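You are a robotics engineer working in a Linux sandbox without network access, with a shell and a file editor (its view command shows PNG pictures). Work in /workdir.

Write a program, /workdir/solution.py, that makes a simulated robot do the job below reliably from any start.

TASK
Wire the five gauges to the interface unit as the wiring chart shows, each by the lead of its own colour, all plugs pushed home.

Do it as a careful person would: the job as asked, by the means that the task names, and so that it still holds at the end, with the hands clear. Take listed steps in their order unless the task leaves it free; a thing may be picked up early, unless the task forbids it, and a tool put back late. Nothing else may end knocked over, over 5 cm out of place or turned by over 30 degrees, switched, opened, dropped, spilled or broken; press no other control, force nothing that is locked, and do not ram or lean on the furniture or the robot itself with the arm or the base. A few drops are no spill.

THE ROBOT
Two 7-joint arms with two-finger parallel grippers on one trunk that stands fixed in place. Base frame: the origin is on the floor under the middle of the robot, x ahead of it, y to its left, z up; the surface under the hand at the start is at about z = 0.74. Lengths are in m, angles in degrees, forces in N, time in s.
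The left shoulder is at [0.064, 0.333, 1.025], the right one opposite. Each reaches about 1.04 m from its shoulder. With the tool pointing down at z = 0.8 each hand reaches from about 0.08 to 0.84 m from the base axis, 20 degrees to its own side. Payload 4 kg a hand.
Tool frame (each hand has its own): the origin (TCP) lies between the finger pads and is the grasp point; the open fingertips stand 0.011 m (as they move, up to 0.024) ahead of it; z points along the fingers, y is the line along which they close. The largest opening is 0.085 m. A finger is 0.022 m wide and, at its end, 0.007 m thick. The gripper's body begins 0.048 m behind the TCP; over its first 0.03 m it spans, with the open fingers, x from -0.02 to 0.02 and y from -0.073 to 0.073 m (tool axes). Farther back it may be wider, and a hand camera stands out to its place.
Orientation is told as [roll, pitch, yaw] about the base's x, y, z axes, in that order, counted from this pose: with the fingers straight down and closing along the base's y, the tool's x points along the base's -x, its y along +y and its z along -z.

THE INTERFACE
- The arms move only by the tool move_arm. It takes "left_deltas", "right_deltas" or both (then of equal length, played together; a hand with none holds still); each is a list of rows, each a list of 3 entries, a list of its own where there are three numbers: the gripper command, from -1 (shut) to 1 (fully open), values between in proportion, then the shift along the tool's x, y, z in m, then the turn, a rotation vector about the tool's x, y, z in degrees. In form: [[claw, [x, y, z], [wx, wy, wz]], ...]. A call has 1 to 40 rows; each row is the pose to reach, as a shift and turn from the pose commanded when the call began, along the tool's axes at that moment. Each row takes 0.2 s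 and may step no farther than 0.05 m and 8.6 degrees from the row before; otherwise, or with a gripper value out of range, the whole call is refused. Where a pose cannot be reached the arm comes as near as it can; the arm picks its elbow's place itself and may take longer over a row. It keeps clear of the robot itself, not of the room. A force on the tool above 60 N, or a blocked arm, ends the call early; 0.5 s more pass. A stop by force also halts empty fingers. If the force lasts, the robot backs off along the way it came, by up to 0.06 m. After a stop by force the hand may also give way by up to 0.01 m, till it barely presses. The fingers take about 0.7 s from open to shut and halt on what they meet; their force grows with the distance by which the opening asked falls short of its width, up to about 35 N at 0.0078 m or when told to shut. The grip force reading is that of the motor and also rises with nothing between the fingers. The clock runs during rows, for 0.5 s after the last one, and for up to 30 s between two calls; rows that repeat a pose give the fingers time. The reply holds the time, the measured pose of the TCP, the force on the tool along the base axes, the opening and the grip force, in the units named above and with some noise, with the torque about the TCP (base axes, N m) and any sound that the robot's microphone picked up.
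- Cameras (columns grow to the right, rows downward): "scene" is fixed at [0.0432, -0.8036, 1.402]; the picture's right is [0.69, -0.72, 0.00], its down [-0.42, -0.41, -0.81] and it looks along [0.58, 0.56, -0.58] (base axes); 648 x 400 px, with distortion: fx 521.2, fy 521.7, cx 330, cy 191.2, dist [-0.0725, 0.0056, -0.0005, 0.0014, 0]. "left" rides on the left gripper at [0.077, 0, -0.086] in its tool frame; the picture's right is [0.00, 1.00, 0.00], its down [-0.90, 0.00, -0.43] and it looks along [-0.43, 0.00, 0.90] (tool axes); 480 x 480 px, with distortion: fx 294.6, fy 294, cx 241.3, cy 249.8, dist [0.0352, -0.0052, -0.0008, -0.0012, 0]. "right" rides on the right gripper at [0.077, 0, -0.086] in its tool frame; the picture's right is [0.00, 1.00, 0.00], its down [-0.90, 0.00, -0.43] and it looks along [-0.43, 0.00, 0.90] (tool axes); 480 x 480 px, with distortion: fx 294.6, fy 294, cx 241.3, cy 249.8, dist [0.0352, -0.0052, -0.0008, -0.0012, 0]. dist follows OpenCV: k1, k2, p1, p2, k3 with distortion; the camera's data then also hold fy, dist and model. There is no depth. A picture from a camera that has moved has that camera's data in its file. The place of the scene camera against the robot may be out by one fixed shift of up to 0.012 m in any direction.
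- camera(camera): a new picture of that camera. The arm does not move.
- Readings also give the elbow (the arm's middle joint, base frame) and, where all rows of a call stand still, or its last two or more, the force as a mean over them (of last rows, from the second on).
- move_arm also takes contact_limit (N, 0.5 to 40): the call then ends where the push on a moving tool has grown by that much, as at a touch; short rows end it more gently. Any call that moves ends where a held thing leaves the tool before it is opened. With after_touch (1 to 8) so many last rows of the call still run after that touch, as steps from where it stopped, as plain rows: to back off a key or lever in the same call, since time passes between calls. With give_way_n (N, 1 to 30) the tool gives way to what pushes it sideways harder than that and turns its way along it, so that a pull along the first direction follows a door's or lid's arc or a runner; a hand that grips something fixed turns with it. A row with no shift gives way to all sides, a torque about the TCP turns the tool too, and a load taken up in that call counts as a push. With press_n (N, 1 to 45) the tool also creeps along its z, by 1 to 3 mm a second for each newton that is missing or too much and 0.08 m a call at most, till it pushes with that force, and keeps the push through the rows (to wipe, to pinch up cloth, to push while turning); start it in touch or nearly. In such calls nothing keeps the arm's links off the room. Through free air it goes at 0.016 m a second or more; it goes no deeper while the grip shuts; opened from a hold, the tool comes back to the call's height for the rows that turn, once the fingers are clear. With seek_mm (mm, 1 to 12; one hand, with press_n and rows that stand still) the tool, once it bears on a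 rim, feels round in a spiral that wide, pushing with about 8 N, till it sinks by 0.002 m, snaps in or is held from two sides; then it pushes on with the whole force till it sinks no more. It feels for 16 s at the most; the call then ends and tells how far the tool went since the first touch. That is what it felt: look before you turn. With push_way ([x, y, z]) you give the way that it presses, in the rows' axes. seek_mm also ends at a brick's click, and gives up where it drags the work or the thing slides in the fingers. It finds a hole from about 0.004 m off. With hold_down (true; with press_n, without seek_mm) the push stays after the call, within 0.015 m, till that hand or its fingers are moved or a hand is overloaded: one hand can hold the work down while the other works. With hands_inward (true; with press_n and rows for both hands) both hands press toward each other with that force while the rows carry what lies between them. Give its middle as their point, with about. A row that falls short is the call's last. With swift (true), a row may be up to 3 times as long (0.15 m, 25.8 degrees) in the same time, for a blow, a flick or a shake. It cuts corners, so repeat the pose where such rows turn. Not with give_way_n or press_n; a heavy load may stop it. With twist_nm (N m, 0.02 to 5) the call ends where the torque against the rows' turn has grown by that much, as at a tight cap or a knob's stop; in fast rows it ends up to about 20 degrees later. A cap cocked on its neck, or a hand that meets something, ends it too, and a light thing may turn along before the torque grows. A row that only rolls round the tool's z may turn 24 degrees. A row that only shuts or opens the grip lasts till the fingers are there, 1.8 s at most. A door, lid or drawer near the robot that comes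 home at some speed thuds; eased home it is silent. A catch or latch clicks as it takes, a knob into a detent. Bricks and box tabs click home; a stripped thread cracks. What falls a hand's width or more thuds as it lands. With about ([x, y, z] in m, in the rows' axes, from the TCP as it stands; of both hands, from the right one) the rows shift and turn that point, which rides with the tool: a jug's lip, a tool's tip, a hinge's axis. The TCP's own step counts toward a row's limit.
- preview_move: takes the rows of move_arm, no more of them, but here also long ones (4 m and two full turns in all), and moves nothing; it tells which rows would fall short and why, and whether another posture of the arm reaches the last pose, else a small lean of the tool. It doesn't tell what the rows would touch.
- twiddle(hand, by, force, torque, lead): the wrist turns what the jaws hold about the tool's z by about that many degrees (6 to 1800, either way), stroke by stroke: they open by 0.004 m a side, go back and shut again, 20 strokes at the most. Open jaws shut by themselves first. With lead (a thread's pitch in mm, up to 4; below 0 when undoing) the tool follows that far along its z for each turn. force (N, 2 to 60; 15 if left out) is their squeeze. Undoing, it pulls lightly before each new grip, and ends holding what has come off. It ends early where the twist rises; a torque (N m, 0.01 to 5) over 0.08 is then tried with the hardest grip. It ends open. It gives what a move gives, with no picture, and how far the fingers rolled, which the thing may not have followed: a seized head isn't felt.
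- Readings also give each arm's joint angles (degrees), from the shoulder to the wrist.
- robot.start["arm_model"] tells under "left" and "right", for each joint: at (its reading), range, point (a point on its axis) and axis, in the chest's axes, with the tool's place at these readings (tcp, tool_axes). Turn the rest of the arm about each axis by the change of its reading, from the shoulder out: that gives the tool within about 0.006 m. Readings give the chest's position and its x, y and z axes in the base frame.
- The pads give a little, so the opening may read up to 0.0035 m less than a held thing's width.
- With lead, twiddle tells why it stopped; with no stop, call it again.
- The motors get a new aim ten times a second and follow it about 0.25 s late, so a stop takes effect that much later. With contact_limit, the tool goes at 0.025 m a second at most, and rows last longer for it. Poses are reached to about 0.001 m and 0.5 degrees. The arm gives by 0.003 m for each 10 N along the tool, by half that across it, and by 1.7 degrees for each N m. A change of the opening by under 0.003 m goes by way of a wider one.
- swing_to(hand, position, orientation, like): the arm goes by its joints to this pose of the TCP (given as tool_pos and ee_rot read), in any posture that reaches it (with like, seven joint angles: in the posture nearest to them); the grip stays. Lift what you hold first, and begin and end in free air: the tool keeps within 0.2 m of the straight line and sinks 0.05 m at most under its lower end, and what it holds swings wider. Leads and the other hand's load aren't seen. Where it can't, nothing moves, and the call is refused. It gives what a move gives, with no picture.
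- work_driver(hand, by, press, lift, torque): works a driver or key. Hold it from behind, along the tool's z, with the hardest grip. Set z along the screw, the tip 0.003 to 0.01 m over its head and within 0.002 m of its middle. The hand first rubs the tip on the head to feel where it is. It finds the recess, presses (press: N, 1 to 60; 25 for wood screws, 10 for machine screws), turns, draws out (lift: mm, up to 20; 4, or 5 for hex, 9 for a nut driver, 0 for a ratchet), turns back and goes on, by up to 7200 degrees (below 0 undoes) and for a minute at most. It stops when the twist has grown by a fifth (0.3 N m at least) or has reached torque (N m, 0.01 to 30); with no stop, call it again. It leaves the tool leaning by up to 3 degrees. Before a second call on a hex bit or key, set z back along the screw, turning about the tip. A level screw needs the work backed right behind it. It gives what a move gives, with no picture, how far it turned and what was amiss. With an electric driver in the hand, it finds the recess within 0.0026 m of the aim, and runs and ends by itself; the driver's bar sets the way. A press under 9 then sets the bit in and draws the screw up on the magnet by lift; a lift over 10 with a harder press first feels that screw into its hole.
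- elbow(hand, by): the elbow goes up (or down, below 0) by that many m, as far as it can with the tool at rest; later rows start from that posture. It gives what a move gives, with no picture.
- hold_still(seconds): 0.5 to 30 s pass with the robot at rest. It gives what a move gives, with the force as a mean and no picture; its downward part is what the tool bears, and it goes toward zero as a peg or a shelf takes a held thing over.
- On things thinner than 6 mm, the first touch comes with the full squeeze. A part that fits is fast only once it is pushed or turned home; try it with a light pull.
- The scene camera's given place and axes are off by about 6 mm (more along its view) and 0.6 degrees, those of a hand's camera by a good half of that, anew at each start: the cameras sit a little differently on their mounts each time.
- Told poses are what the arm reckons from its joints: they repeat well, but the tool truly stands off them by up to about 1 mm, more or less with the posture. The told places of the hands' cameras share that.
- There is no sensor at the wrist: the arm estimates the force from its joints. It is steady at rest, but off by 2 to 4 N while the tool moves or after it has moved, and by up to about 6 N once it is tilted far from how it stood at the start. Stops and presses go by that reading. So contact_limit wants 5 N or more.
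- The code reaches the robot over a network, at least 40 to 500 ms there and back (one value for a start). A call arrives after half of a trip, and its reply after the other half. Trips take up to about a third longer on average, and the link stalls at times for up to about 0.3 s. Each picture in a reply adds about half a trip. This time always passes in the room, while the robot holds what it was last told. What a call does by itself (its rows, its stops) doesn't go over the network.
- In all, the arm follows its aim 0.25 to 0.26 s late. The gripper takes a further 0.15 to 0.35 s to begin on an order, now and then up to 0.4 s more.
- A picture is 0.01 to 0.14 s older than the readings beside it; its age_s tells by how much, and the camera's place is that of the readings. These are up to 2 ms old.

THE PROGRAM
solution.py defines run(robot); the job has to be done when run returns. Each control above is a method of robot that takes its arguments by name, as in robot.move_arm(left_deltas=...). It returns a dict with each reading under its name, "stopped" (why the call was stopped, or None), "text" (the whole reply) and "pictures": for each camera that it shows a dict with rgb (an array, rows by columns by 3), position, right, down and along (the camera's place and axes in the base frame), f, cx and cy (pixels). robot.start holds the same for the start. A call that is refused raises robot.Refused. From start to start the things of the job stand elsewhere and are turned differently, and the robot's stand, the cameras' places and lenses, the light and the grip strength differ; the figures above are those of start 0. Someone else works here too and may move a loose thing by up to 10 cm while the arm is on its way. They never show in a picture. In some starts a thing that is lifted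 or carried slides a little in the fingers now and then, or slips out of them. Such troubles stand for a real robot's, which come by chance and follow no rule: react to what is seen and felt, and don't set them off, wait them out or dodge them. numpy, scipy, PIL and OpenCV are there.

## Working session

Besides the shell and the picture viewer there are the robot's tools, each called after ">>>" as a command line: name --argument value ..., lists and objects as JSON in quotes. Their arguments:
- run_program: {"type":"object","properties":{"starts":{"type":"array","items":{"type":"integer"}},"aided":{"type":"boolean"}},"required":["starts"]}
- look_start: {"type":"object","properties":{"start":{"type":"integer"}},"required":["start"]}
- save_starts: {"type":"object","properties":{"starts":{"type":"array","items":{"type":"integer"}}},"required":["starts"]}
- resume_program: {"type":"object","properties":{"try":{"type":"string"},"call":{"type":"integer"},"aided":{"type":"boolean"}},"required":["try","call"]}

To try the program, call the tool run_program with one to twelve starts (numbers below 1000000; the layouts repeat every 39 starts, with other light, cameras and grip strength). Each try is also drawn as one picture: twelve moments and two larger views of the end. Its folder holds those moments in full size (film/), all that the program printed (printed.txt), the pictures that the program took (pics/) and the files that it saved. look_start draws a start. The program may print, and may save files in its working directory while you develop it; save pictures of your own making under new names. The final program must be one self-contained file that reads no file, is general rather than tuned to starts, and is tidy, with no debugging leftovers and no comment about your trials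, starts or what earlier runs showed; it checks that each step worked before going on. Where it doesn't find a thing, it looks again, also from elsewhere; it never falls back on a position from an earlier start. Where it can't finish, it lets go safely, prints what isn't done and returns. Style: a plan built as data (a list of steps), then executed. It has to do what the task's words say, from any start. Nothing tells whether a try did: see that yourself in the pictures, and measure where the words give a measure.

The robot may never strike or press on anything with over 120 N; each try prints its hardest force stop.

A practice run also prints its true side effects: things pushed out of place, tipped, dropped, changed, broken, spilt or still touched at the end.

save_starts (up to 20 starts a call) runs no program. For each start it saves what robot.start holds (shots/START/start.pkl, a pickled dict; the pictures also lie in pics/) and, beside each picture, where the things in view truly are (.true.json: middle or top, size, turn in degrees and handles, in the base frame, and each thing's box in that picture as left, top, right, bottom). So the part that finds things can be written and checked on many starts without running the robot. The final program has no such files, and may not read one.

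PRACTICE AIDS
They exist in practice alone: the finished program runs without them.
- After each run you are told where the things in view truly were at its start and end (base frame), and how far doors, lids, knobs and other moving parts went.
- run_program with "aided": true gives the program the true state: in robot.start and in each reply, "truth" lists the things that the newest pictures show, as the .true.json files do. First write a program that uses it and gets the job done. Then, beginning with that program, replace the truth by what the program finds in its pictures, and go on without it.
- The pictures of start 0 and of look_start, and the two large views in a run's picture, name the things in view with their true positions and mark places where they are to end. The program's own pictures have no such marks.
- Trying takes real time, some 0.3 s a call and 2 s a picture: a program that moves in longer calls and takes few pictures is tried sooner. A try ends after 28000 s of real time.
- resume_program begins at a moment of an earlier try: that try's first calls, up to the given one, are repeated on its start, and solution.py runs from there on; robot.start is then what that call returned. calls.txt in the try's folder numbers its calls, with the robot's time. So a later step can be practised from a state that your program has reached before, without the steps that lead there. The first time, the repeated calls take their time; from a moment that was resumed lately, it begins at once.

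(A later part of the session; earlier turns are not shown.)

```bash
cd /workdir && cat src/70_job.py
```

```text
# ---------------------------------------------------------------- the job

@dataclass
class Step:
    """An entry of a plan: the name of an action of the job, and what it acts on."""
    action: str
    subjects: tuple = ()


@dataclass
class Load:
    """The plug that the hand has taken for a socket, in the tool's axes; firm if held by its body, pin ahead."""
    socket: Socket
    middle: np.ndarray
    axis: np.ndarray
    firm: bool

    def plug(self, position, axes):
        centred = (1, not self.firm, 1)
        axis = unit(axes @ (self.axis * centred))
        return Plug(self.socket.colour, position + axes @ (self.middle * centred), heading(axis),
                    np.degrees(np.arcsin(axis[2])))


PREPARATION = [Step(action) for action in
               ("make_room", "sight_fingers", "find_boxes", "read_wiring", "feel_bench", "learn_marks")]
MOST_TRIES, MOST_PLANS = 10, 90


class Job:
    def __init__(self, robot):
        self.hand, self.idle_hand = Hand(robot, "right"), Hand(robot, "left")
        self.troubles = (Setback, robot.Refused)
        self.gauges = Panel("gauge frame", 0.055, 0.0121, False, 0.28, ((0.0, 0.062), (0.03, 0.16)))
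        self.interface = Panel("interface unit", 0.041, 0.011, True, 0.212, ((0.0, 0.072),))
        self.panels = (self.gauges, self.interface)
        self.bench, self.bench_doubt = BENCH_ABOUT, 0.01
        self.sightings, self.fingers, self.close_views, self.marks = [], None, {}, {}
        self.sockets, self.areas, self.load = [], [], None
        self.up_to_date = False   # whether the last review still tells how things are
        self.plan_holds = True

    def attempt(self, step):
        try:
            getattr(self, step.action)(*step.subjects)
        except self.troubles as trouble:
            print(step.action, *step.subjects, "-", trouble)
            return False
        return True

    def execute(self, plan):
        """Work off a list of steps till one fails or finds things changed; gives the steps that are left."""
        self.plan_holds = True
        for number, step in enumerate(plan):
            if not self.plan_holds:
                return plan[number:]
            if not self.attempt(step):
                self.up_to_date = False
                for action in ("set_aside", "let_go", "rise"):
                    self.attempt(Step(action))
                return plan[number:]
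        return []

    # ------------------------------------------------------------ preparation

    def make_room(self):
        self.idle_hand.move([0.33, 0.30, 1.10], tool_axes(20, 0))
        self.keep_posture()

    def keep_posture(self):
        """Have the wrist bent the way that leaves it room to turn to both sides."""
        if self.hand.joints[5] > 0:
            self.hand.move([0.52, -0.35, 1.02], tool_axes(0, 50))
            self.hand.swing([0.52, -0.35, 1.02], 50, like=[-76, 31, -96, 133, -76, -35, -93])

    def sight_fingers(self):
        self.hand.grip(0.0)
        view = self.hand.look()
        self.fingers = finger_sighting(view, *self.hand.pose_in(view))

    def calibrate(self):
        self.hand.mount_error, misfit = adjust(self.sightings, self.fingers, self.panels, self.hand.mount_error,
                                               self.bench + SOCKET_HEIGHT, self.bench_doubt)
        return misfit

    def find_boxes(self):
        """Find both rows of sockets, then measure them, and the camera's mount, from several sides."""
        hand, missing = self.hand, list(self.panels)
        hand.width = FULL_OPENING
        self.sightings = []
        for eye in ((0.31, -0.35, 1.04), (0.31, -0.15, 1.04), (0.31, -0.55, 1.04), (0.22, -0.35, 1.08)):
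            if missing:
                view = hand.look_from(eye, 0, 35)
                found = [panel for panel in missing if find_panel(view, panel, self.bench + SOCKET_HEIGHT)]
                self.sightings += ring_sightings(view, found, 0.006)
                missing = [panel for panel in missing if panel not in found]
        if missing:
            raise Setback(f"the {missing[0].name} was not found")
        for panel, turn, lean, distance in ((self.gauges, 0, 15, 0.25), (self.gauges, -35, 35, 0.24),
                                            (self.gauges, 35, 35, 0.24), (self.interface, 35, 35, 0.24),
                                            (self.interface, -35, 35, 0.24), (self.interface, 0, 20, 0.2)):
            yaw = panel.yaw + turn
            view = hand.look_from(panel.middle - distance * bearing(yaw, lean - 73), yaw, lean)
            self.close_views[panel, turn] = view
            self.sightings += ring_sightings(view, self.panels, 0.013)
            misfit = self.calibrate()
        if misfit > 0.8:
            raise Setback("the pictures of the sockets disagree")

    def read_wiring(self):
        box = self.interface
        for back, aside, lean in ((0.14, 0.0, 50), (0.13, 0.06, 58), (0.13, -0.06, 58), (0.22, 0.0, 55)):
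            view = self.hand.look_from(box.middle - back * box.inward + aside * box.right + 0.23 * UP, 0, lean)
            channels = read_chart(view, self.close_views[box, 0], box)
            if channels:
                gauges = read_gauge_sockets([self.close_views[self.gauges, turn] for turn in (-35, 0, 35)], self.gauges)
                self.sockets = [Socket(colour, panel, places[colour]) for colour in COLOURS
                                for panel, places in ((self.gauges, gauges), (box, channels))]
                for first, second in zip(self.sockets[::2], self.sockets[1::2]):
                    first.mate, second.mate = second, first
                return
        raise Setback("the chart could not be read")

    def feel_bench(self):
        """Touch a bare spot of the bench to learn how low the fingers can go."""
        hand, area = self.hand, self.map_bench(0.0, 0.0)
        gaps = np.min([panel.gap(area.points) for panel in self.panels], 0)
        room = ndimage.distance_transform_edt(area.seen & ~area.layers["lead"] & ~area.layers["dark"] & (gaps > 0.03))
        merit = room.clip(0, 30) - 50 * np.abs(gaps - 0.1) - 20 * np.abs(area.points[..., 1] - hand.aim[1])
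        spot = area.points.reshape(-1, 3)[merit.argmax()]
        hand.width = 2 * BODY_RADIUS
        hand.move([*spot[:2], self.bench + TIP_DROP + 0.022], tool_axes(0, WORK_LEAN), rest=1)
        hand.feel(hand.aim - 0.045 * UP)
        hand.move(hand.aim - 0.002 * UP, rest=2, touching=True)
        felt = hand.position[2] - TIP_DROP
        self.rise()
        if abs(felt + SOCKET_HEIGHT - self.gauges.middle[2]) > 0.008:
            raise Setback("the bench was not felt where the sockets show it")
        self.bench, self.bench_doubt = felt, 0.0003
        self.calibrate()

    def face(self, panel):
        """A picture of a box's sockets and top."""
        self.rise()
        self.keep_posture()
        self.hand.width = FULL_OPENING
        return self.hand.look_from(panel.middle - 0.14 * panel.inward + 0.205 * UP, panel.yaw, 30)

    def learn_marks(self):
        self.marks = {panel: marks_on_top(self.face(panel), panel) for panel in self.panels}

    # ------------------------------------------------------------ reviewing and planning

    def follow(self, panel):
        """Find a box anew, for it stands loose on the bench; gives a picture of it."""
        for right, inward in ((0, 0), (0.06, 0), (-0.06, 0), (0, -0.06), (0, 0.06)):
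            view = self.face(panel.moved(right, inward, 0))
            for again in range(4):
                moved = follow_panel(view, panel, self.marks[panel])
                if moved is None:
                    break
                if moved < 0.004 and (again or right == inward == 0):
                    return view
                view = self.face(panel)
        raise Setback(f"the {panel.name} was not found")

    def inspect(self, panel, view):
        """See which plugs are still in their sockets, and how far they stand out."""
        for socket in self.sockets:
            if socket.panel is panel:
                goal = socket.goal
                plug = fit_plug(view, replace(goal, middle=goal.middle - 0.003 * goal.axis), 0.005, 0.002, yaw=6)
                there, ring = plug.score > 0.3, bare_ring(view, panel, socket.index)
                socket.ring = max(socket.ring, ring)
                socket.filled = (socket.filled or there) and ring < 0.45 * socket.ring
                socket.out = (goal.middle - plug.middle) @ goal.axis if there else 0.0

    def map_bench(self, aside, back):
        self.keep_posture()
        self.hand.width = FULL_OPENING
        middle = (self.gauges.hole(0) + self.interface.hole(4)) / 2 + (-0.15 - back, aside, -SOCKET_HEIGHT)
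        return BenchMap(self.hand.look_down(middle, 0.36, 5, 5), self.bench, self.panels, middle, 0.3)

    def loose_plugs(self, area, colours):
        """The plugs on a map but for those that sit in their sockets."""
        seated = [slide_in_sight(area.view, socket.goal.middle, UP, area.origin)
                  for socket in self.sockets if socket.filled]
        return [plug for colour in colours for plug in area.plugs[colour]
                if all(np.linalg.norm(plug.middle - place) > 0.011 for place in seated)]

    def blocks(self, loose=()):
        blocks = [Block(panel.middle + (setback + 0.1) * panel.inward, panel.yaw, 0.1, panel.width / 2,
                        self.bench + height, 8.0) for panel in self.panels for setback, height in panel.tiers]
        plugs = [(socket.goal, 3.0) for socket in self.sockets if socket.filled] + [(plug, 0.5) for plug in loose]
        return blocks + [Block(plug.middle - 0.003 * plug.axis, plug.yaw, 0.02, BODY_RADIUS,
                               plug.middle[2] + BODY_RADIUS - 0.001, cost) for plug, cost in plugs]

    def find_loose_plugs(self, wanted):
        """For each colour, so many of its plugs, each with the map that shows it best."""
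        seen, found, self.areas = [], {}, []
        for place in ((0.16, 0), (-0.16, 0), (0, 0.1), (-0.33, 0.03), (0.33, 0.03)):
            self.areas.append(self.map_bench(*place))
            seen += [(plug, self.areas[-1]) for plug in self.loose_plugs(self.areas[-1], wanted)]
            seen.sort(key=lambda pair: 0.3 * abs(pair[0].middle[1] - pair[1].view.position[1]) - pair[0].score)
            found = {colour: [] for colour in wanted}
            for plug, area in seen:
                same = found[plug.colour]
                if len(same) < wanted[plug.colour] and all(plug.apart(other) > 0.012 for other, _ in same):
                    same.append((plug, area))
            if len(self.areas) > 1 and all(sum(plug.score > SURE for plug, _ in found[colour]) == count
                                           for colour, count in wanted.items()):
                break
        return found

    def survey(self):
        """Give each empty socket the loose plug of its colour that lies on its side."""
        empty = {}
        for socket in self.sockets:
            socket.plug = None
            if not socket.filled:
                empty.setdefault(socket.colour, []).append(socket)
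        found = self.find_loose_plugs({colour: len(empty[colour]) for colour in empty}) if empty else {}
        for colour in filter(found.get, found):
            ways = [[plug.apart(socket.goal) ** 2 for socket in empty[colour]] for plug, _ in found[colour]]
            for row, column in zip(*optimize.linear_sum_assignment(ways)):
                (plug, area), socket = found[colour][row], empty[colour][column]
                if socket.tries < MOST_TRIES:
                    socket.plug, socket.clutter = plug, area.clutter(plug)

    def review(self):
        """Look at both boxes and the bench.  The plan holds if all is as it expects."""
        expected = {socket: socket.plug for socket in self.sockets if socket.plug and not socket.filled}
        for panel in reversed(self.panels):
            self.inspect(panel, self.follow(panel))
        self.survey()
        self.up_to_date = True
        self.plan_holds = not self.doubtful() and all(
            socket.plug and socket in expected and socket.plug.apart(expected[socket]) < 0.01 and socket.clutter < 0.5
            for socket in self.sockets if not socket.filled)

    def doubtful(self):
        """The filled sockets whose plugs may not be home, by what was seen and heard; the likeliest first."""
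        filled = [socket for socket in self.sockets if socket.filled]
        unlatched = len(filled) > self.hand.snaps - self.hand.pops
        return sorted((socket for socket in filled if socket.pressed_at < self.hand.pops
                       and socket.out > (-0.002 if unlatched else HOME_WITHIN)), key=lambda socket: -socket.out)

    def plan(self):
        """The steps that remain."""
        review = Step("review")
        if not self.up_to_date:
            return [review]
        steps = [step for socket in self.doubtful()[:1] for step in (Step("press", (socket,)), review)]
        order = best_order(self.sockets)
        for number, socket in enumerate(order):
            for other in order[number + 1:]:
                if shutting_in(socket, other.plug) > 0.4 and other.tries < 3:
                    steps += [Step("take", (other,)), Step("set_aside"), review]
            steps += [Step("take", (socket,)), Step("carry", (socket,)), Step("insert", (socket,)), review]
        missing = [socket for socket in self.sockets if not socket.filled and socket.tries < MOST_TRIES]
        return steps or [Step("search", (socket,)) for socket in missing[:1]]

    def search(self, socket):
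        """Look along the bench from close by for a plug that the maps do not show."""
        socket.tries += 3
        middle = (self.gauges.hole(0) + self.interface.hole(4)) / 2 - SOCKET_HEIGHT * UP
        for back, aside in itertools.product((0.08, 0.25), (0.0, -0.12, 0.12, -0.24, 0.24, -0.4)):
            spot = middle + (-back, aside + 0.005 * socket.tries, 0)
            area = self.map_closely(spot)
            for plug in self.loose_plugs(area, [socket.colour])[:1]:
                socket.plug = plug
                return

    # ------------------------------------------------------------ handling a plug

    def rise(self):
        if self.hand.aim[2] < self.bench + SAFE_HEIGHT - 0.005:
            self.hand.move([self.hand.aim[0] - 0.01, self.hand.aim[1], self.bench + SAFE_HEIGHT])

    def stand_clear(self):
        self.rise()
        self.hand.move([0.45, self.hand.aim[1], self.bench + 0.28], tool_axes(0, WORK_LEAN))

    def let_go(self):
        if self.hand.width == 0:
            self.hand.grip(self.hand.opening + 0.01)
        self.load = None

    def map_closely(self, spot):
        self.rise()
        return BenchMap(self.hand.look_down(spot, 0.275, 7, 4), self.bench, self.panels, spot, 0.15)

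    def take(self, socket):
        """Look at the plug that is meant for a socket from straight above, and grasp it."""
        socket.tries += 1
        area = self.map_closely(socket.plug.middle)
        near = [plug for plug in self.loose_plugs(area, [socket.colour]) if plug.apart(socket.plug) < 0.025]
        plug = min(near, key=lambda plug: plug.apart(socket.plug) / 0.05 - plug.score, default=socket.plug)
        if area.share(plug.colour, plug.middle + patch((-0.008, 0, 0.008), (-0.005, 0, 0.005), plug.yaw)) < 0.2:
            raise Setback("the plug is no longer where it lay")
        others = [other for other in self.loose_plugs(area, COLOURS) if other.apart(plug) > 0.01 and other.score > SURE]
        plug = fit_plug(area.view, plug, along=0.006, across=0.004, yaw=14)
        grasp = plan_grasp(area, plug, self.blocks(others), self.bench, socket.tried)
        socket.tried.append(grasp.on_the_way(aside=0))
        self.close_on(socket, *self.approach(plug, grasp))

    def approach(self, plug, grasp):
        """Come down over a grasp, and correct it by a last look."""
        hand = self.hand
        hand.width = grasp.width
        hand.move(grasp.position + 0.16 * UP - (0.015, 0, 0), tool_axes(grasp.yaw, WORK_LEAN))
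        hand.move(grasp.position + 0.06 * UP, rest=1)
        if not grasp.on_body or grasp.reverse:
            return plug, grasp
        close = fit_plug(hand.look(), plug, along=0.007, across=0.005, yaw=8)
        if close.score < 0.2:
            raise Setback("the plug is no longer where it lay")
        return close, replace(grasp, position=grasp.position + close.middle - plug.middle,
                              yaw=grasp.yaw + wrap(close.yaw - plug.yaw))

    def close_on(self, socket, plug, grasp):
        hand = self.hand
        hand.width = 0.0 if any(grasp.entry) else grasp.width
        hand.move(grasp.on_the_way(up=0) + 0.05 * UP, tool_axes(grasp.yaw, WORK_LEAN), rest=2)
        if any(grasp.entry):
            hand.feel(grasp.on_the_way())
            hand.feel(grasp.on_the_way(aside=0))
            hand.grip(grasp.width)
        hand.feel(grasp.position)
        if hand.position[2] > grasp.position[2] + 0.0015:
            hand.move(hand.position + 0.0015 * UP)
        hand.grip(0.0)
        if hand.opening < 0.0008:
            raise Setback("the fingers closed on nothing")
        if grasp.on_body != (hand.opening > 3 * CABLE_RADIUS):
            raise Setback("the fingers closed on something else")
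        firm = grasp.on_body and not grasp.reverse and abs(hand.opening - 2 * BODY_RADIUS) < 0.0015
        axis = bearing(grasp.yaw + 180 * grasp.reverse) if grasp.on_body else plug.axis
        self.load = Load(socket, hand.axes.T @ (plug.middle - hand.position), hand.axes.T @ axis, firm)
        if firm:
            self.sight_load()
        if grasp.entry[0]:
            hand.move(grasp.on_the_way(0.5, 0.5) + 0.006 * UP, step=0.01, touching=True)

    def sight_load(self):
        """Measure how the plug sits in the fingers; gives the picture."""
        view = self.hand.look()
        position, axes = self.hand.pose_in(view)
        plug = self.load.plug(position, axes)
        plug.middle = slide_in_sight(view, plug.middle, axes[:, 2], position + GRIP_DEPTH * axes[:, 2])
        plug = fit_plug(view, plug, along=0.011, across=0.0015, pitch=28)
        if plug.score > 0.3:
            self.load.middle, self.load.axis = axes.T @ (plug.middle - position), axes.T @ plug.axis
        return view

    def home_pose(self):
        """The pose of the hand when its plug is home, which has to be before the fingers meet the box."""
        load, goal = self.load, self.load.socket.goal
        axes = tool_axes(goal.yaw, np.clip(np.degrees(np.arcsin(load.axis[2])), LEAST_LEAN, MOST_LEAN))
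        position = goal.middle + PIN_TIP * goal.axis - axes @ ((load.middle + PIN_TIP * load.axis) * (1, 0, 1))
        fingertip = position + axes @ (-FINGER_HALF_WIDTH, 0, 0.025)
        if not load.firm or load.socket.panel.gap(fingertip) < 0.0015 or abs((axes @ load.axis)[2]) > 0.1:
            raise Setback("the plug has to be laid down and taken anew")
        return position, axes

    def way_out(self):
        """Waypoints that draw the plug away from the boxes and lift it over the other leads."""
        hand = self.hand
        plug = self.load.plug(hand.aim, hand.aim_axes)
        nearest = min(self.panels, key=lambda panel: panel.gap(plug.middle))
        back = -max(0.0, 0.09 - nearest.gap(plug.middle)) * nearest.inward
        lifted = np.r_[hand.aim[:2], self.bench + CARRY_HEIGHT]
        return [(hand.aim + 0.3 * back + 0.003 * UP, hand.aim_axes), (lifted + 0.3 * back, hand.aim_axes),
                (lifted + back, hand.aim_axes)]

    def set_aside(self):
        """Lay the plug that is held on a free place, turned toward the sockets."""
        hand = self.hand
        if self.load is None or hand.opening < 0.0008:
            return
        plug = self.load.plug(hand.aim, hand.aim_axes)
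        yaw = np.clip(heading(hand.aim_axes[:, 2]) - plug.yaw, -MOST_YAW, MOST_YAW)
        axes = tool_axes(yaw, WORK_LEAN)
        place = free_place(self.areas, plug, self.load.socket, self.panels) - axes @ self.load.middle
        hand.travel([*self.way_out(), ([*place[:2], self.bench + CARRY_HEIGHT], axes)], step=0.015, rest=1)
        hand.feel([*hand.aim[:2], self.bench + TIP_DROP + 0.002])
        self.let_go()

    def carry(self, socket):
        """Carry the plug over the other leads to its socket, and look at both once more."""
        hand, panel = self.hand, socket.panel
        home, axes = self.home_pose()
        over = np.r_[home[:2], self.bench + CARRY_HEIGHT]
        way = [*self.way_out(), (over - 0.08 * panel.inward, axes), (over - 0.022 * panel.inward, axes)]
        if not hand.travel(way, step=0.02, rest=2) or hand.opening < 0.011:
            raise Setback("the plug was lost or caught on the way")
        view = self.sight_load()
        if panel is self.interface:
            shift, score = check_panel(view, panel)
            if score < 0.13 or np.abs(shift).max() > 0.002:
                raise Setback("the interface unit has moved")

    def push(self, home, inward, gentle):
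        """Push the held plug toward home till it snaps in or bears hard; true if it went all the way."""
        hand, free, snaps = self.hand, self.hand.force, self.hand.snaps
        for number in range(8):
            hand.move(home + 0.003 * (number - 1) * inward, step=0.002, rest=1, touching=True)
            short, force = (home - hand.position) @ inward, (free - hand.force) @ inward
            if hand.snaps > snaps or short < -0.006 or force > (10.5 if gentle and short > 0.0065 else 17):
                break
        hand.move(hand.position, step=0.004, touching=True)
        return hand.snaps > snaps or short < 0.0015

    def insert(self, socket):
        """Push the plug home; where the pin misses the hole, feel for it above and below."""
        hand, inward = self.hand, socket.panel.inward
        home, axes = self.home_pose()
        for rise, gentle in ((0.0, True), (0.0025, True), (-0.0025, True), (0.005, True), (-0.005, True), (0.0, False)):
            aim = home + rise * UP
            hand.move(aim - 0.019 * inward, axes, step=0.01, rest=2)
            if self.push(aim, inward, gentle):
                socket.filled, socket.pressed_at = True, -1
                self.let_go()
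                return
            hand.move(aim - 0.019 * inward, step=0.005)
        raise Setback("the pin did not find the hole")

    def press(self, socket):
        """Take hold of a plug that stands out of its socket and push it home."""
        hand, goal = self.hand, socket.goal
        socket.pressed_at = hand.pops
        home = goal.middle - GRIP_BEHIND * goal.axis + (TIP_DROP - BODY_RADIUS) * UP
        position = home - socket.out * goal.axis
        hand.width = PICK_OPENING
        hand.move([*position[:2], self.bench + SAFE_HEIGHT] - 0.01 * goal.axis, tool_axes(goal.yaw, WORK_LEAN))
        hand.move(position + 0.04 * UP, rest=1)
        hand.feel(position)
        hand.grip(0.0)
        if abs(hand.opening - 2 * BODY_RADIUS) > 0.005:
            socket.filled = False
            raise Setback("the socket is empty")
        self.push(home, goal.axis, gentle=False)
        self.let_go()


def run(robot):
    job = Job(robot)
    left_over = PREPARATION
    for _ in range(3):
        left_over = job.execute(left_over)
    if left_over:
        print("Not done: no gauge is wired.")
        return
    for _ in range(MOST_PLANS):
        plan = job.plan()
        if not plan:
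            break
        job.execute(plan)
    job.execute([Step("stand_clear")])
    for socket in job.sockets:
        if not socket.filled or socket.out > HOME_WITHIN:
            print("Not done:", socket)
```

```bash
cd /workdir && cat src/30_panel.py src/40_chart.py
```

```text
# ---------------------------------------------------------------- sockets

@dataclass(eq=False)
class Panel:
    """The upright front of a box with a row of five ringed sockets, counted from the left."""
    name: str
    pitch: float
    ring_outer: float
    dark_rings: bool
    width: float
    tiers: tuple  # (setback, height) of each tier of the box
    middle: np.ndarray = None
    yaw: float = 0.0

    @property
    def inward(self):
        return bearing(self.yaw)

    @property
    def right(self):
        return bearing(self.yaw - 90)

    def hole(self, index):
        return self.middle + (index - 2) * self.pitch * self.right

    def around(self, index, reach):
        """Points of the front round a socket, a millimetre apart."""
        offsets = np.arange(-reach, reach + 1e-6, 0.001)
        return (self.hole(index) + offsets[:, None, None] * self.right + offsets[:, None] * UP).reshape(-1, 3)

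    def gap(self, points):
        """Level distance of points from the box and all that lies behind it."""
        offset = points - self.middle
        return np.maximum(-offset @ self.inward, np.abs(offset @ self.right) - self.width / 2)

    def hides(self, points, eye):
        """Which points of the bench the box hides from an eye."""
        hidden = self.gap(points) < 0.002
        for (setback, height), part in itertools.product(self.tiers, (0.5, 1.0)):
            passing = points + (eye - points) * part * height / (eye - points)[..., 2:]
            hidden |= self.gap(passing - setback * self.inward) < 0.002
        return hidden

    def top(self, margin=0.0):
        """A point for each square millimetre of the box's top and a margin round it."""
        half = self.width / 2 - 0.005 + margin
        across, along = np.meshgrid(np.arange(-half, half, 0.001), np.arange(0.004 - margin, 0.076 + margin, 0.001))
        level = self.middle + (self.tiers[0][1] - SOCKET_HEIGHT) * UP
        return level + across[..., None] * self.right + along[..., None] * self.inward

    def moved(self, right, inward, turn):
        return replace(self, middle=self.middle + right * self.right + inward * self.inward, yaw=self.yaw + turn)

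    def spokes(self, count):
        angle = np.arange(count)[:, None] * 2 * np.pi / count
        return np.cos(angle) * self.right + np.sin(angle) * UP


def ring_contrast(view, panel, centres, hidden_share):
    """How clearly a ring stands out round each centre, and the colour by which it does."""
    spokes = panel.spokes(16)
    radii = (0.0054, (RING_INNER + panel.ring_outer) / 2, panel.ring_outer + 0.002)
    inside, ring, outside = (view.at(centres[..., None, :] + spokes * r) for r in radii)
    over_inside, over_outside = np.nan_to_num(ring - inside), np.nan_to_num(ring - outside)
    tint = unit((over_inside + over_outside).mean(-2))
    steps = np.minimum((over_inside * tint[..., None, :]).sum(-1), (over_outside * tint[..., None, :]).sum(-1))
    hidden = int(hidden_share * len(spokes))
    contrast = np.sort(steps, -1)[..., hidden:hidden + 6].mean(-1)
    return np.where((tint.max(-1) < 0) == panel.dark_rings, contrast, 0.0), tint


def find_panel(view, panel, height):
    """Search a whole picture for the panel's row of rings; true if it was found and placed."""
    xs, ys = np.arange(0.10, 0.62, 0.003), np.arange(-0.42, 0.42, 0.002)
    grid = np.stack(np.meshgrid(xs + view.position[0], ys + view.position[1], [height], indexing="ij"), -1)[:, :, 0]
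    score = np.concatenate([ring_contrast(view, panel, part, 0.1)[0] for part in np.array_split(grid, 12)])
    cells = tuple(peaks(score, 6.0, 9, 40).T)
    rings, strengths = grid[cells], score[cells]
    rows = []
    for first, last in itertools.permutations(rings, 2):
        span = last - first
        stretch = np.linalg.norm(span) / (4 * panel.pitch)
        if abs(stretch - 1) < 0.15 and -span[1] > 1.5 * abs(span[0]):
            gaps = np.linalg.norm(np.linspace(first, last, 5)[:, None] - rings, axis=-1)
            if gaps.min(1).max() < 0.006:
                rows.append((strengths[gaps.argmin(1)].sum(), first, last, stretch))
    if not rows:
        return False
    _, first, last, stretch = max(rows, key=lambda row: row[0])
    panel.middle = view.position + ((first + last) / 2 - view.position) / stretch
    panel.yaw = np.degrees(np.arctan2(last[0] - first[0], first[1] - last[1]))
    return True


def bare_ring(view, panel, index):
    """How clearly a socket's ring shows all the way round, which it does not behind a plug."""
    return ring_contrast(view, panel, panel.around(index, 0.002), 0.0)[0].max()


def find_ring(view, panel, index, reach):
    """The point of the panel's plane at which a socket's ring is seen, or None."""
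    centres = panel.around(index, reach)
    contrast, tints = ring_contrast(view, panel, centres, 0.25)
    best = contrast.argmax()
    if contrast[best] < 15:
        return None
    centre, spokes = centres[best], panel.spokes(40)
    plane = np.array([panel.right, UP])
    radii = np.arange(0.004, 0.0155, 0.0001)
    for _ in range(2):
        profile = view.at(centre + spokes[:, None] * radii[:, None]) @ tints[best]
        slope = np.nan_to_num(ndimage.gaussian_filter1d(profile, 4, axis=1, order=1))
        misses = np.array([radii[np.where(np.abs(radii - edge) < 0.002, sign * slope, -np.inf).argmax(1)] - edge
                           for edge, sign in ((RING_INNER, 1), (panel.ring_outer, -1))]) * 1000
        fit = optimize.least_squares(lambda q: (misses - q[2:, None] - spokes @ plane.T @ q[:2]).ravel(),
                                     np.zeros(4), loss="cauchy", f_scale=0.2)
        centre = centre + fit.x[:2] @ plane / 1000
    return centre if np.mean(np.abs(fit.fun) < 0.4) > 0.6 else None


def ring_sightings(view, panels, reach):
    """(view, panel, index, pixel) for every ring that a picture shows."""
    found = [(panel, index, find_ring(view, panel, index, reach)) for panel in panels for index in range(5)]
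    return [(view, panel, index, view.project(point)) for panel, index, point in found if point is not None]


def finger_sighting(view, position, axes):
    """(view, point, column): a point on the seam of the shut fingers, and where it shows before a light ground."""
    across, along = np.meshgrid(np.arange(-0.028, 0.028, 0.0002), np.arange(0.008, 0.02, 0.001))
    strip = position + np.dstack([0 * across + FINGER_HALF_WIDTH, across, along]) @ axes.T
    light = view.at(strip).max(-1)
    dark = np.median(light < np.percentile(light, (5, 80)).mean(), 0)
    seam = position + axes @ (FINGER_HALF_WIDTH, 0, along.mean())
    offset = across.min() + 0.0001 * np.convolve(dark, dark).argmax()
    return view, seam, view.project(seam + offset * axes[:, 1])[0]


def adjust(sightings, fingers, panels, mount_error, height, height_doubt):
    """Fit the camera's mount error and the panels' places; gives the error and the misfit in pixels."""
    finger_view, seam, seam_column = fingers
    views = {finger_view, *(sighting[0] for sighting in sightings)}

    def misfit(values):
        for view in views:
            view.place(values[:6])
        for panel, place in zip(panels, values[6:].reshape(-1, 4)):
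            panel.middle, panel.yaw = place[:3].copy(), np.degrees(place[3])
        pixels = [view.project(panel.hole(index)) - pixel for view, panel, index, pixel in sightings]
        pixels = np.ravel(pixels) / 0.5
        return np.r_[np.sign(pixels) * np.sqrt(2 * np.hypot(1, pixels) - 2), values[:3] / 0.006,
                     values[3:6] / 0.02, (values[8::4] - height) / height_doubt,
                     (finger_view.project(seam)[0] - seam_column) / 0.1]

    begin = np.r_[mount_error, np.ravel([[*panel.middle, np.radians(panel.yaw)] for panel in panels])]
    values = optimize.least_squares(misfit, begin, x_scale=1e-3, max_nfev=40).x
    return values[:6], 0.5 * np.median(np.abs(misfit(values)[:2 * len(sightings)]))


def check_panel(view, panel):
    """How far to the right and inward the panel's rings show from their known place, and how clearly."""
    spokes = np.tile(panel.spokes(20), (2, 1))
    signs = np.repeat([1.0, -1.0], 20) * (-1 if panel.dark_rings else 1)
    rims = np.repeat([RING_INNER, panel.ring_outer], 20)[:, None] * spokes
    points = np.array([panel.hole(index) + rims for index in range(5)])
    across = unit(view.project(points + 0.001 * spokes) - view.project(points)) * signs[:, None]

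    def rate(shifts, blur):
        moved = points + (shifts @ [panel.right, panel.inward])[:, None, None]
        strength = view.edge(view.project(moved), blur * across).max(-1).clip(0)
        return np.sqrt(np.prod(np.split(strength / (strength + 0.3), 2, -1), 0)).mean((1, 2))

    return best_fit(rate, (0, 0), 0.012 * np.eye(2), 25)


def marks_on_top(view, panel, margin=0.0):
    """The fine dark marks on a box's top as from straight above, freed of light and shade."""
    grey = cv2.GaussianBlur(np.nan_to_num(view.at(panel.top(margin)).mean(-1)), (0, 0), 0.7) + 25
    return 1 - grey / ndimage.grey_closing(grey, 9)


def follow_panel(view, panel, marks):
    """Place the panel where its marks are seen now; gives how far it has moved, or None if it is not seen."""
    def likeness(box, margin=0.0):
        return cv2.matchTemplate(marks_on_top(view, box, margin), marks, cv2.TM_CCOEFF_NORMED)

    turns = np.arange(-30, 31, 2)
    scores = np.array([likeness(panel.moved(0, 0, turn), 0.12) for turn in turns])
    turn, along, across = np.unravel_index(scores.argmax(), scores.shape)
    rough = panel.moved(0, 0, turns[turn]).moved(across / 1000 - 0.12, along / 1000 - 0.12, 0)
    fit = optimize.minimize(lambda change: -likeness(rough.moved(*change)).max(), np.zeros(3), method="Nelder-Mead",
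                            options={"initial_simplex": np.eye(4, 3) * (0.001, 0.001, 1), "maxfev": 120})
    if -fit.fun < 0.5:
        return None
    found = rough.moved(*fit.x)
    moved = np.abs(found.top() - panel.top()).max()
    if moved > 0.0012:
        panel.middle, panel.yaw = found.middle, found.yaw
    return moved


# ---------------------------------------------------------------- chart

def hue_misfit(colours, name):
    """How far colours, balanced on something grey, are from a lead's hue."""
    shares = colours / (colours.sum(-1, keepdims=True) + 1e-6)
    return np.linalg.norm(shares - np.array(HUES.get(name, (1 / 3,) * 3)), axis=-1)


def read_gauge_sockets(views, gauges):
    """Which socket of the gauge frame belongs to each colour, by the colour of its ring."""
    rim = gauges.spokes(24) * (RING_INNER + gauges.ring_outer) / 2
    rings = np.array([np.nanmedian(np.concatenate([view.clear_at(gauges.hole(index) + rim) for view in views]), 0)
                      for index in range(5)])
    white = rings[rings.min(1).argmax()]
    _, sockets = optimize.linear_sum_assignment([hue_misfit(rings / white, name) for name in COLOURS])
    return dict(zip(COLOURS, sockets.tolist()))


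def find_chart(view):
    """The row of each hue and the warp from (column, row) to pixels, or None.

    A row of the chart has a coloured disc at column 0 and a coloured bar at column 1.
    """
    paper = ndimage.grey_closing(cv2.GaussianBlur(view.rgb, (0, 0), 1.5), (45, 45, 1))
    balanced = cv2.GaussianBlur(view.rgb, (0, 0), 0.8) / np.maximum(paper, 1)
    nearest = np.argmin([hue_misfit(balanced, name) for name in COLOURS], 0)
    on_paper = paper.min(-1) > 0.6 * np.percentile(paper.min(-1), 90)
    options = []
    for number in range(len(HUES)):
        mask = (on_paper & (nearest == number) & (balanced.max(-1) > 0.4)).astype(np.uint8)
        thickness = cv2.distanceTransform(mask, cv2.DIST_L2, 5)
        labels, count = ndimage.label(thickness > 1.5)
        blobs = []
        for label in range(1, count + 1):
            radius = thickness[labels == label].max()
            core = (labels == label) & (thickness > 0.6 * radius)
            blobs.append((np.argwhere(core).mean(0)[::-1], radius))
        options.append([(disc, bar) for (disc, radius), (bar, slim) in itertools.permutations(blobs, 2)
                        if slim < 0.6 * radius and 7 < (disc[0] - bar[0]) / radius < 14
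                        and abs(disc[1] - bar[1]) < 3 * radius])
    for marks in map(np.array, itertools.product(*options)):
        heights = marks[:, 0, 1]
        spacing = max(np.median(np.diff(np.sort(heights))), 1.0)
        rows = np.round((heights.max() - heights) / spacing)
        layout = np.array([[(0.0, row), (1.0, row)] for row in rows]).reshape(-1, 1, 2)
        warp = cv2.findHomography(layout, marks.reshape(-1, 1, 2))[0] if len(set(rows)) == len(HUES) else None
        if warp is not None and np.abs(cv2.perspectiveTransform(layout, warp) - marks.reshape(-1, 1, 2)).max() < 2.5:
            return rows, warp
    return None


def read_chart(view, label_view, interface):
    """The interface socket for each colour: the one labelled like the end of its row.  None if unclear."""
    chart = find_chart(view)
    if chart is None:
        return None
    rows, warp = chart
    across, down = np.meshgrid(np.arange(-16, 17), np.arange(-19, 20))
    patch = 0.0005 * (across[..., None] * interface.right + (45 - down[..., None]) * UP)
    labels = [label_view.at(interface.hole(index) + patch).mean(-1) for index in range(5)]
    across, down = np.meshgrid(np.arange(-30, 31), np.arange(-29, 30))
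    likeness = []
    for row in rows:
        end = view.at_pixels(cv2.perspectiveTransform(np.dstack([1.955 + across / 294, row + down / 68.5]), warp))
        likeness.append([cv2.matchTemplate(np.nan_to_num(end.mean(-1)), np.nan_to_num(label),
                                           cv2.TM_CCOEFF_NORMED).max() for label in labels])
    sockets = np.argmax(likeness, 1).tolist()
    left_over = set(range(5)) - set(sockets)
    if len(left_over) > 1 or np.max(likeness, 1).min() < 0.82:
        return None
    return dict(zip(COLOURS, [*sockets, *left_over]))
```

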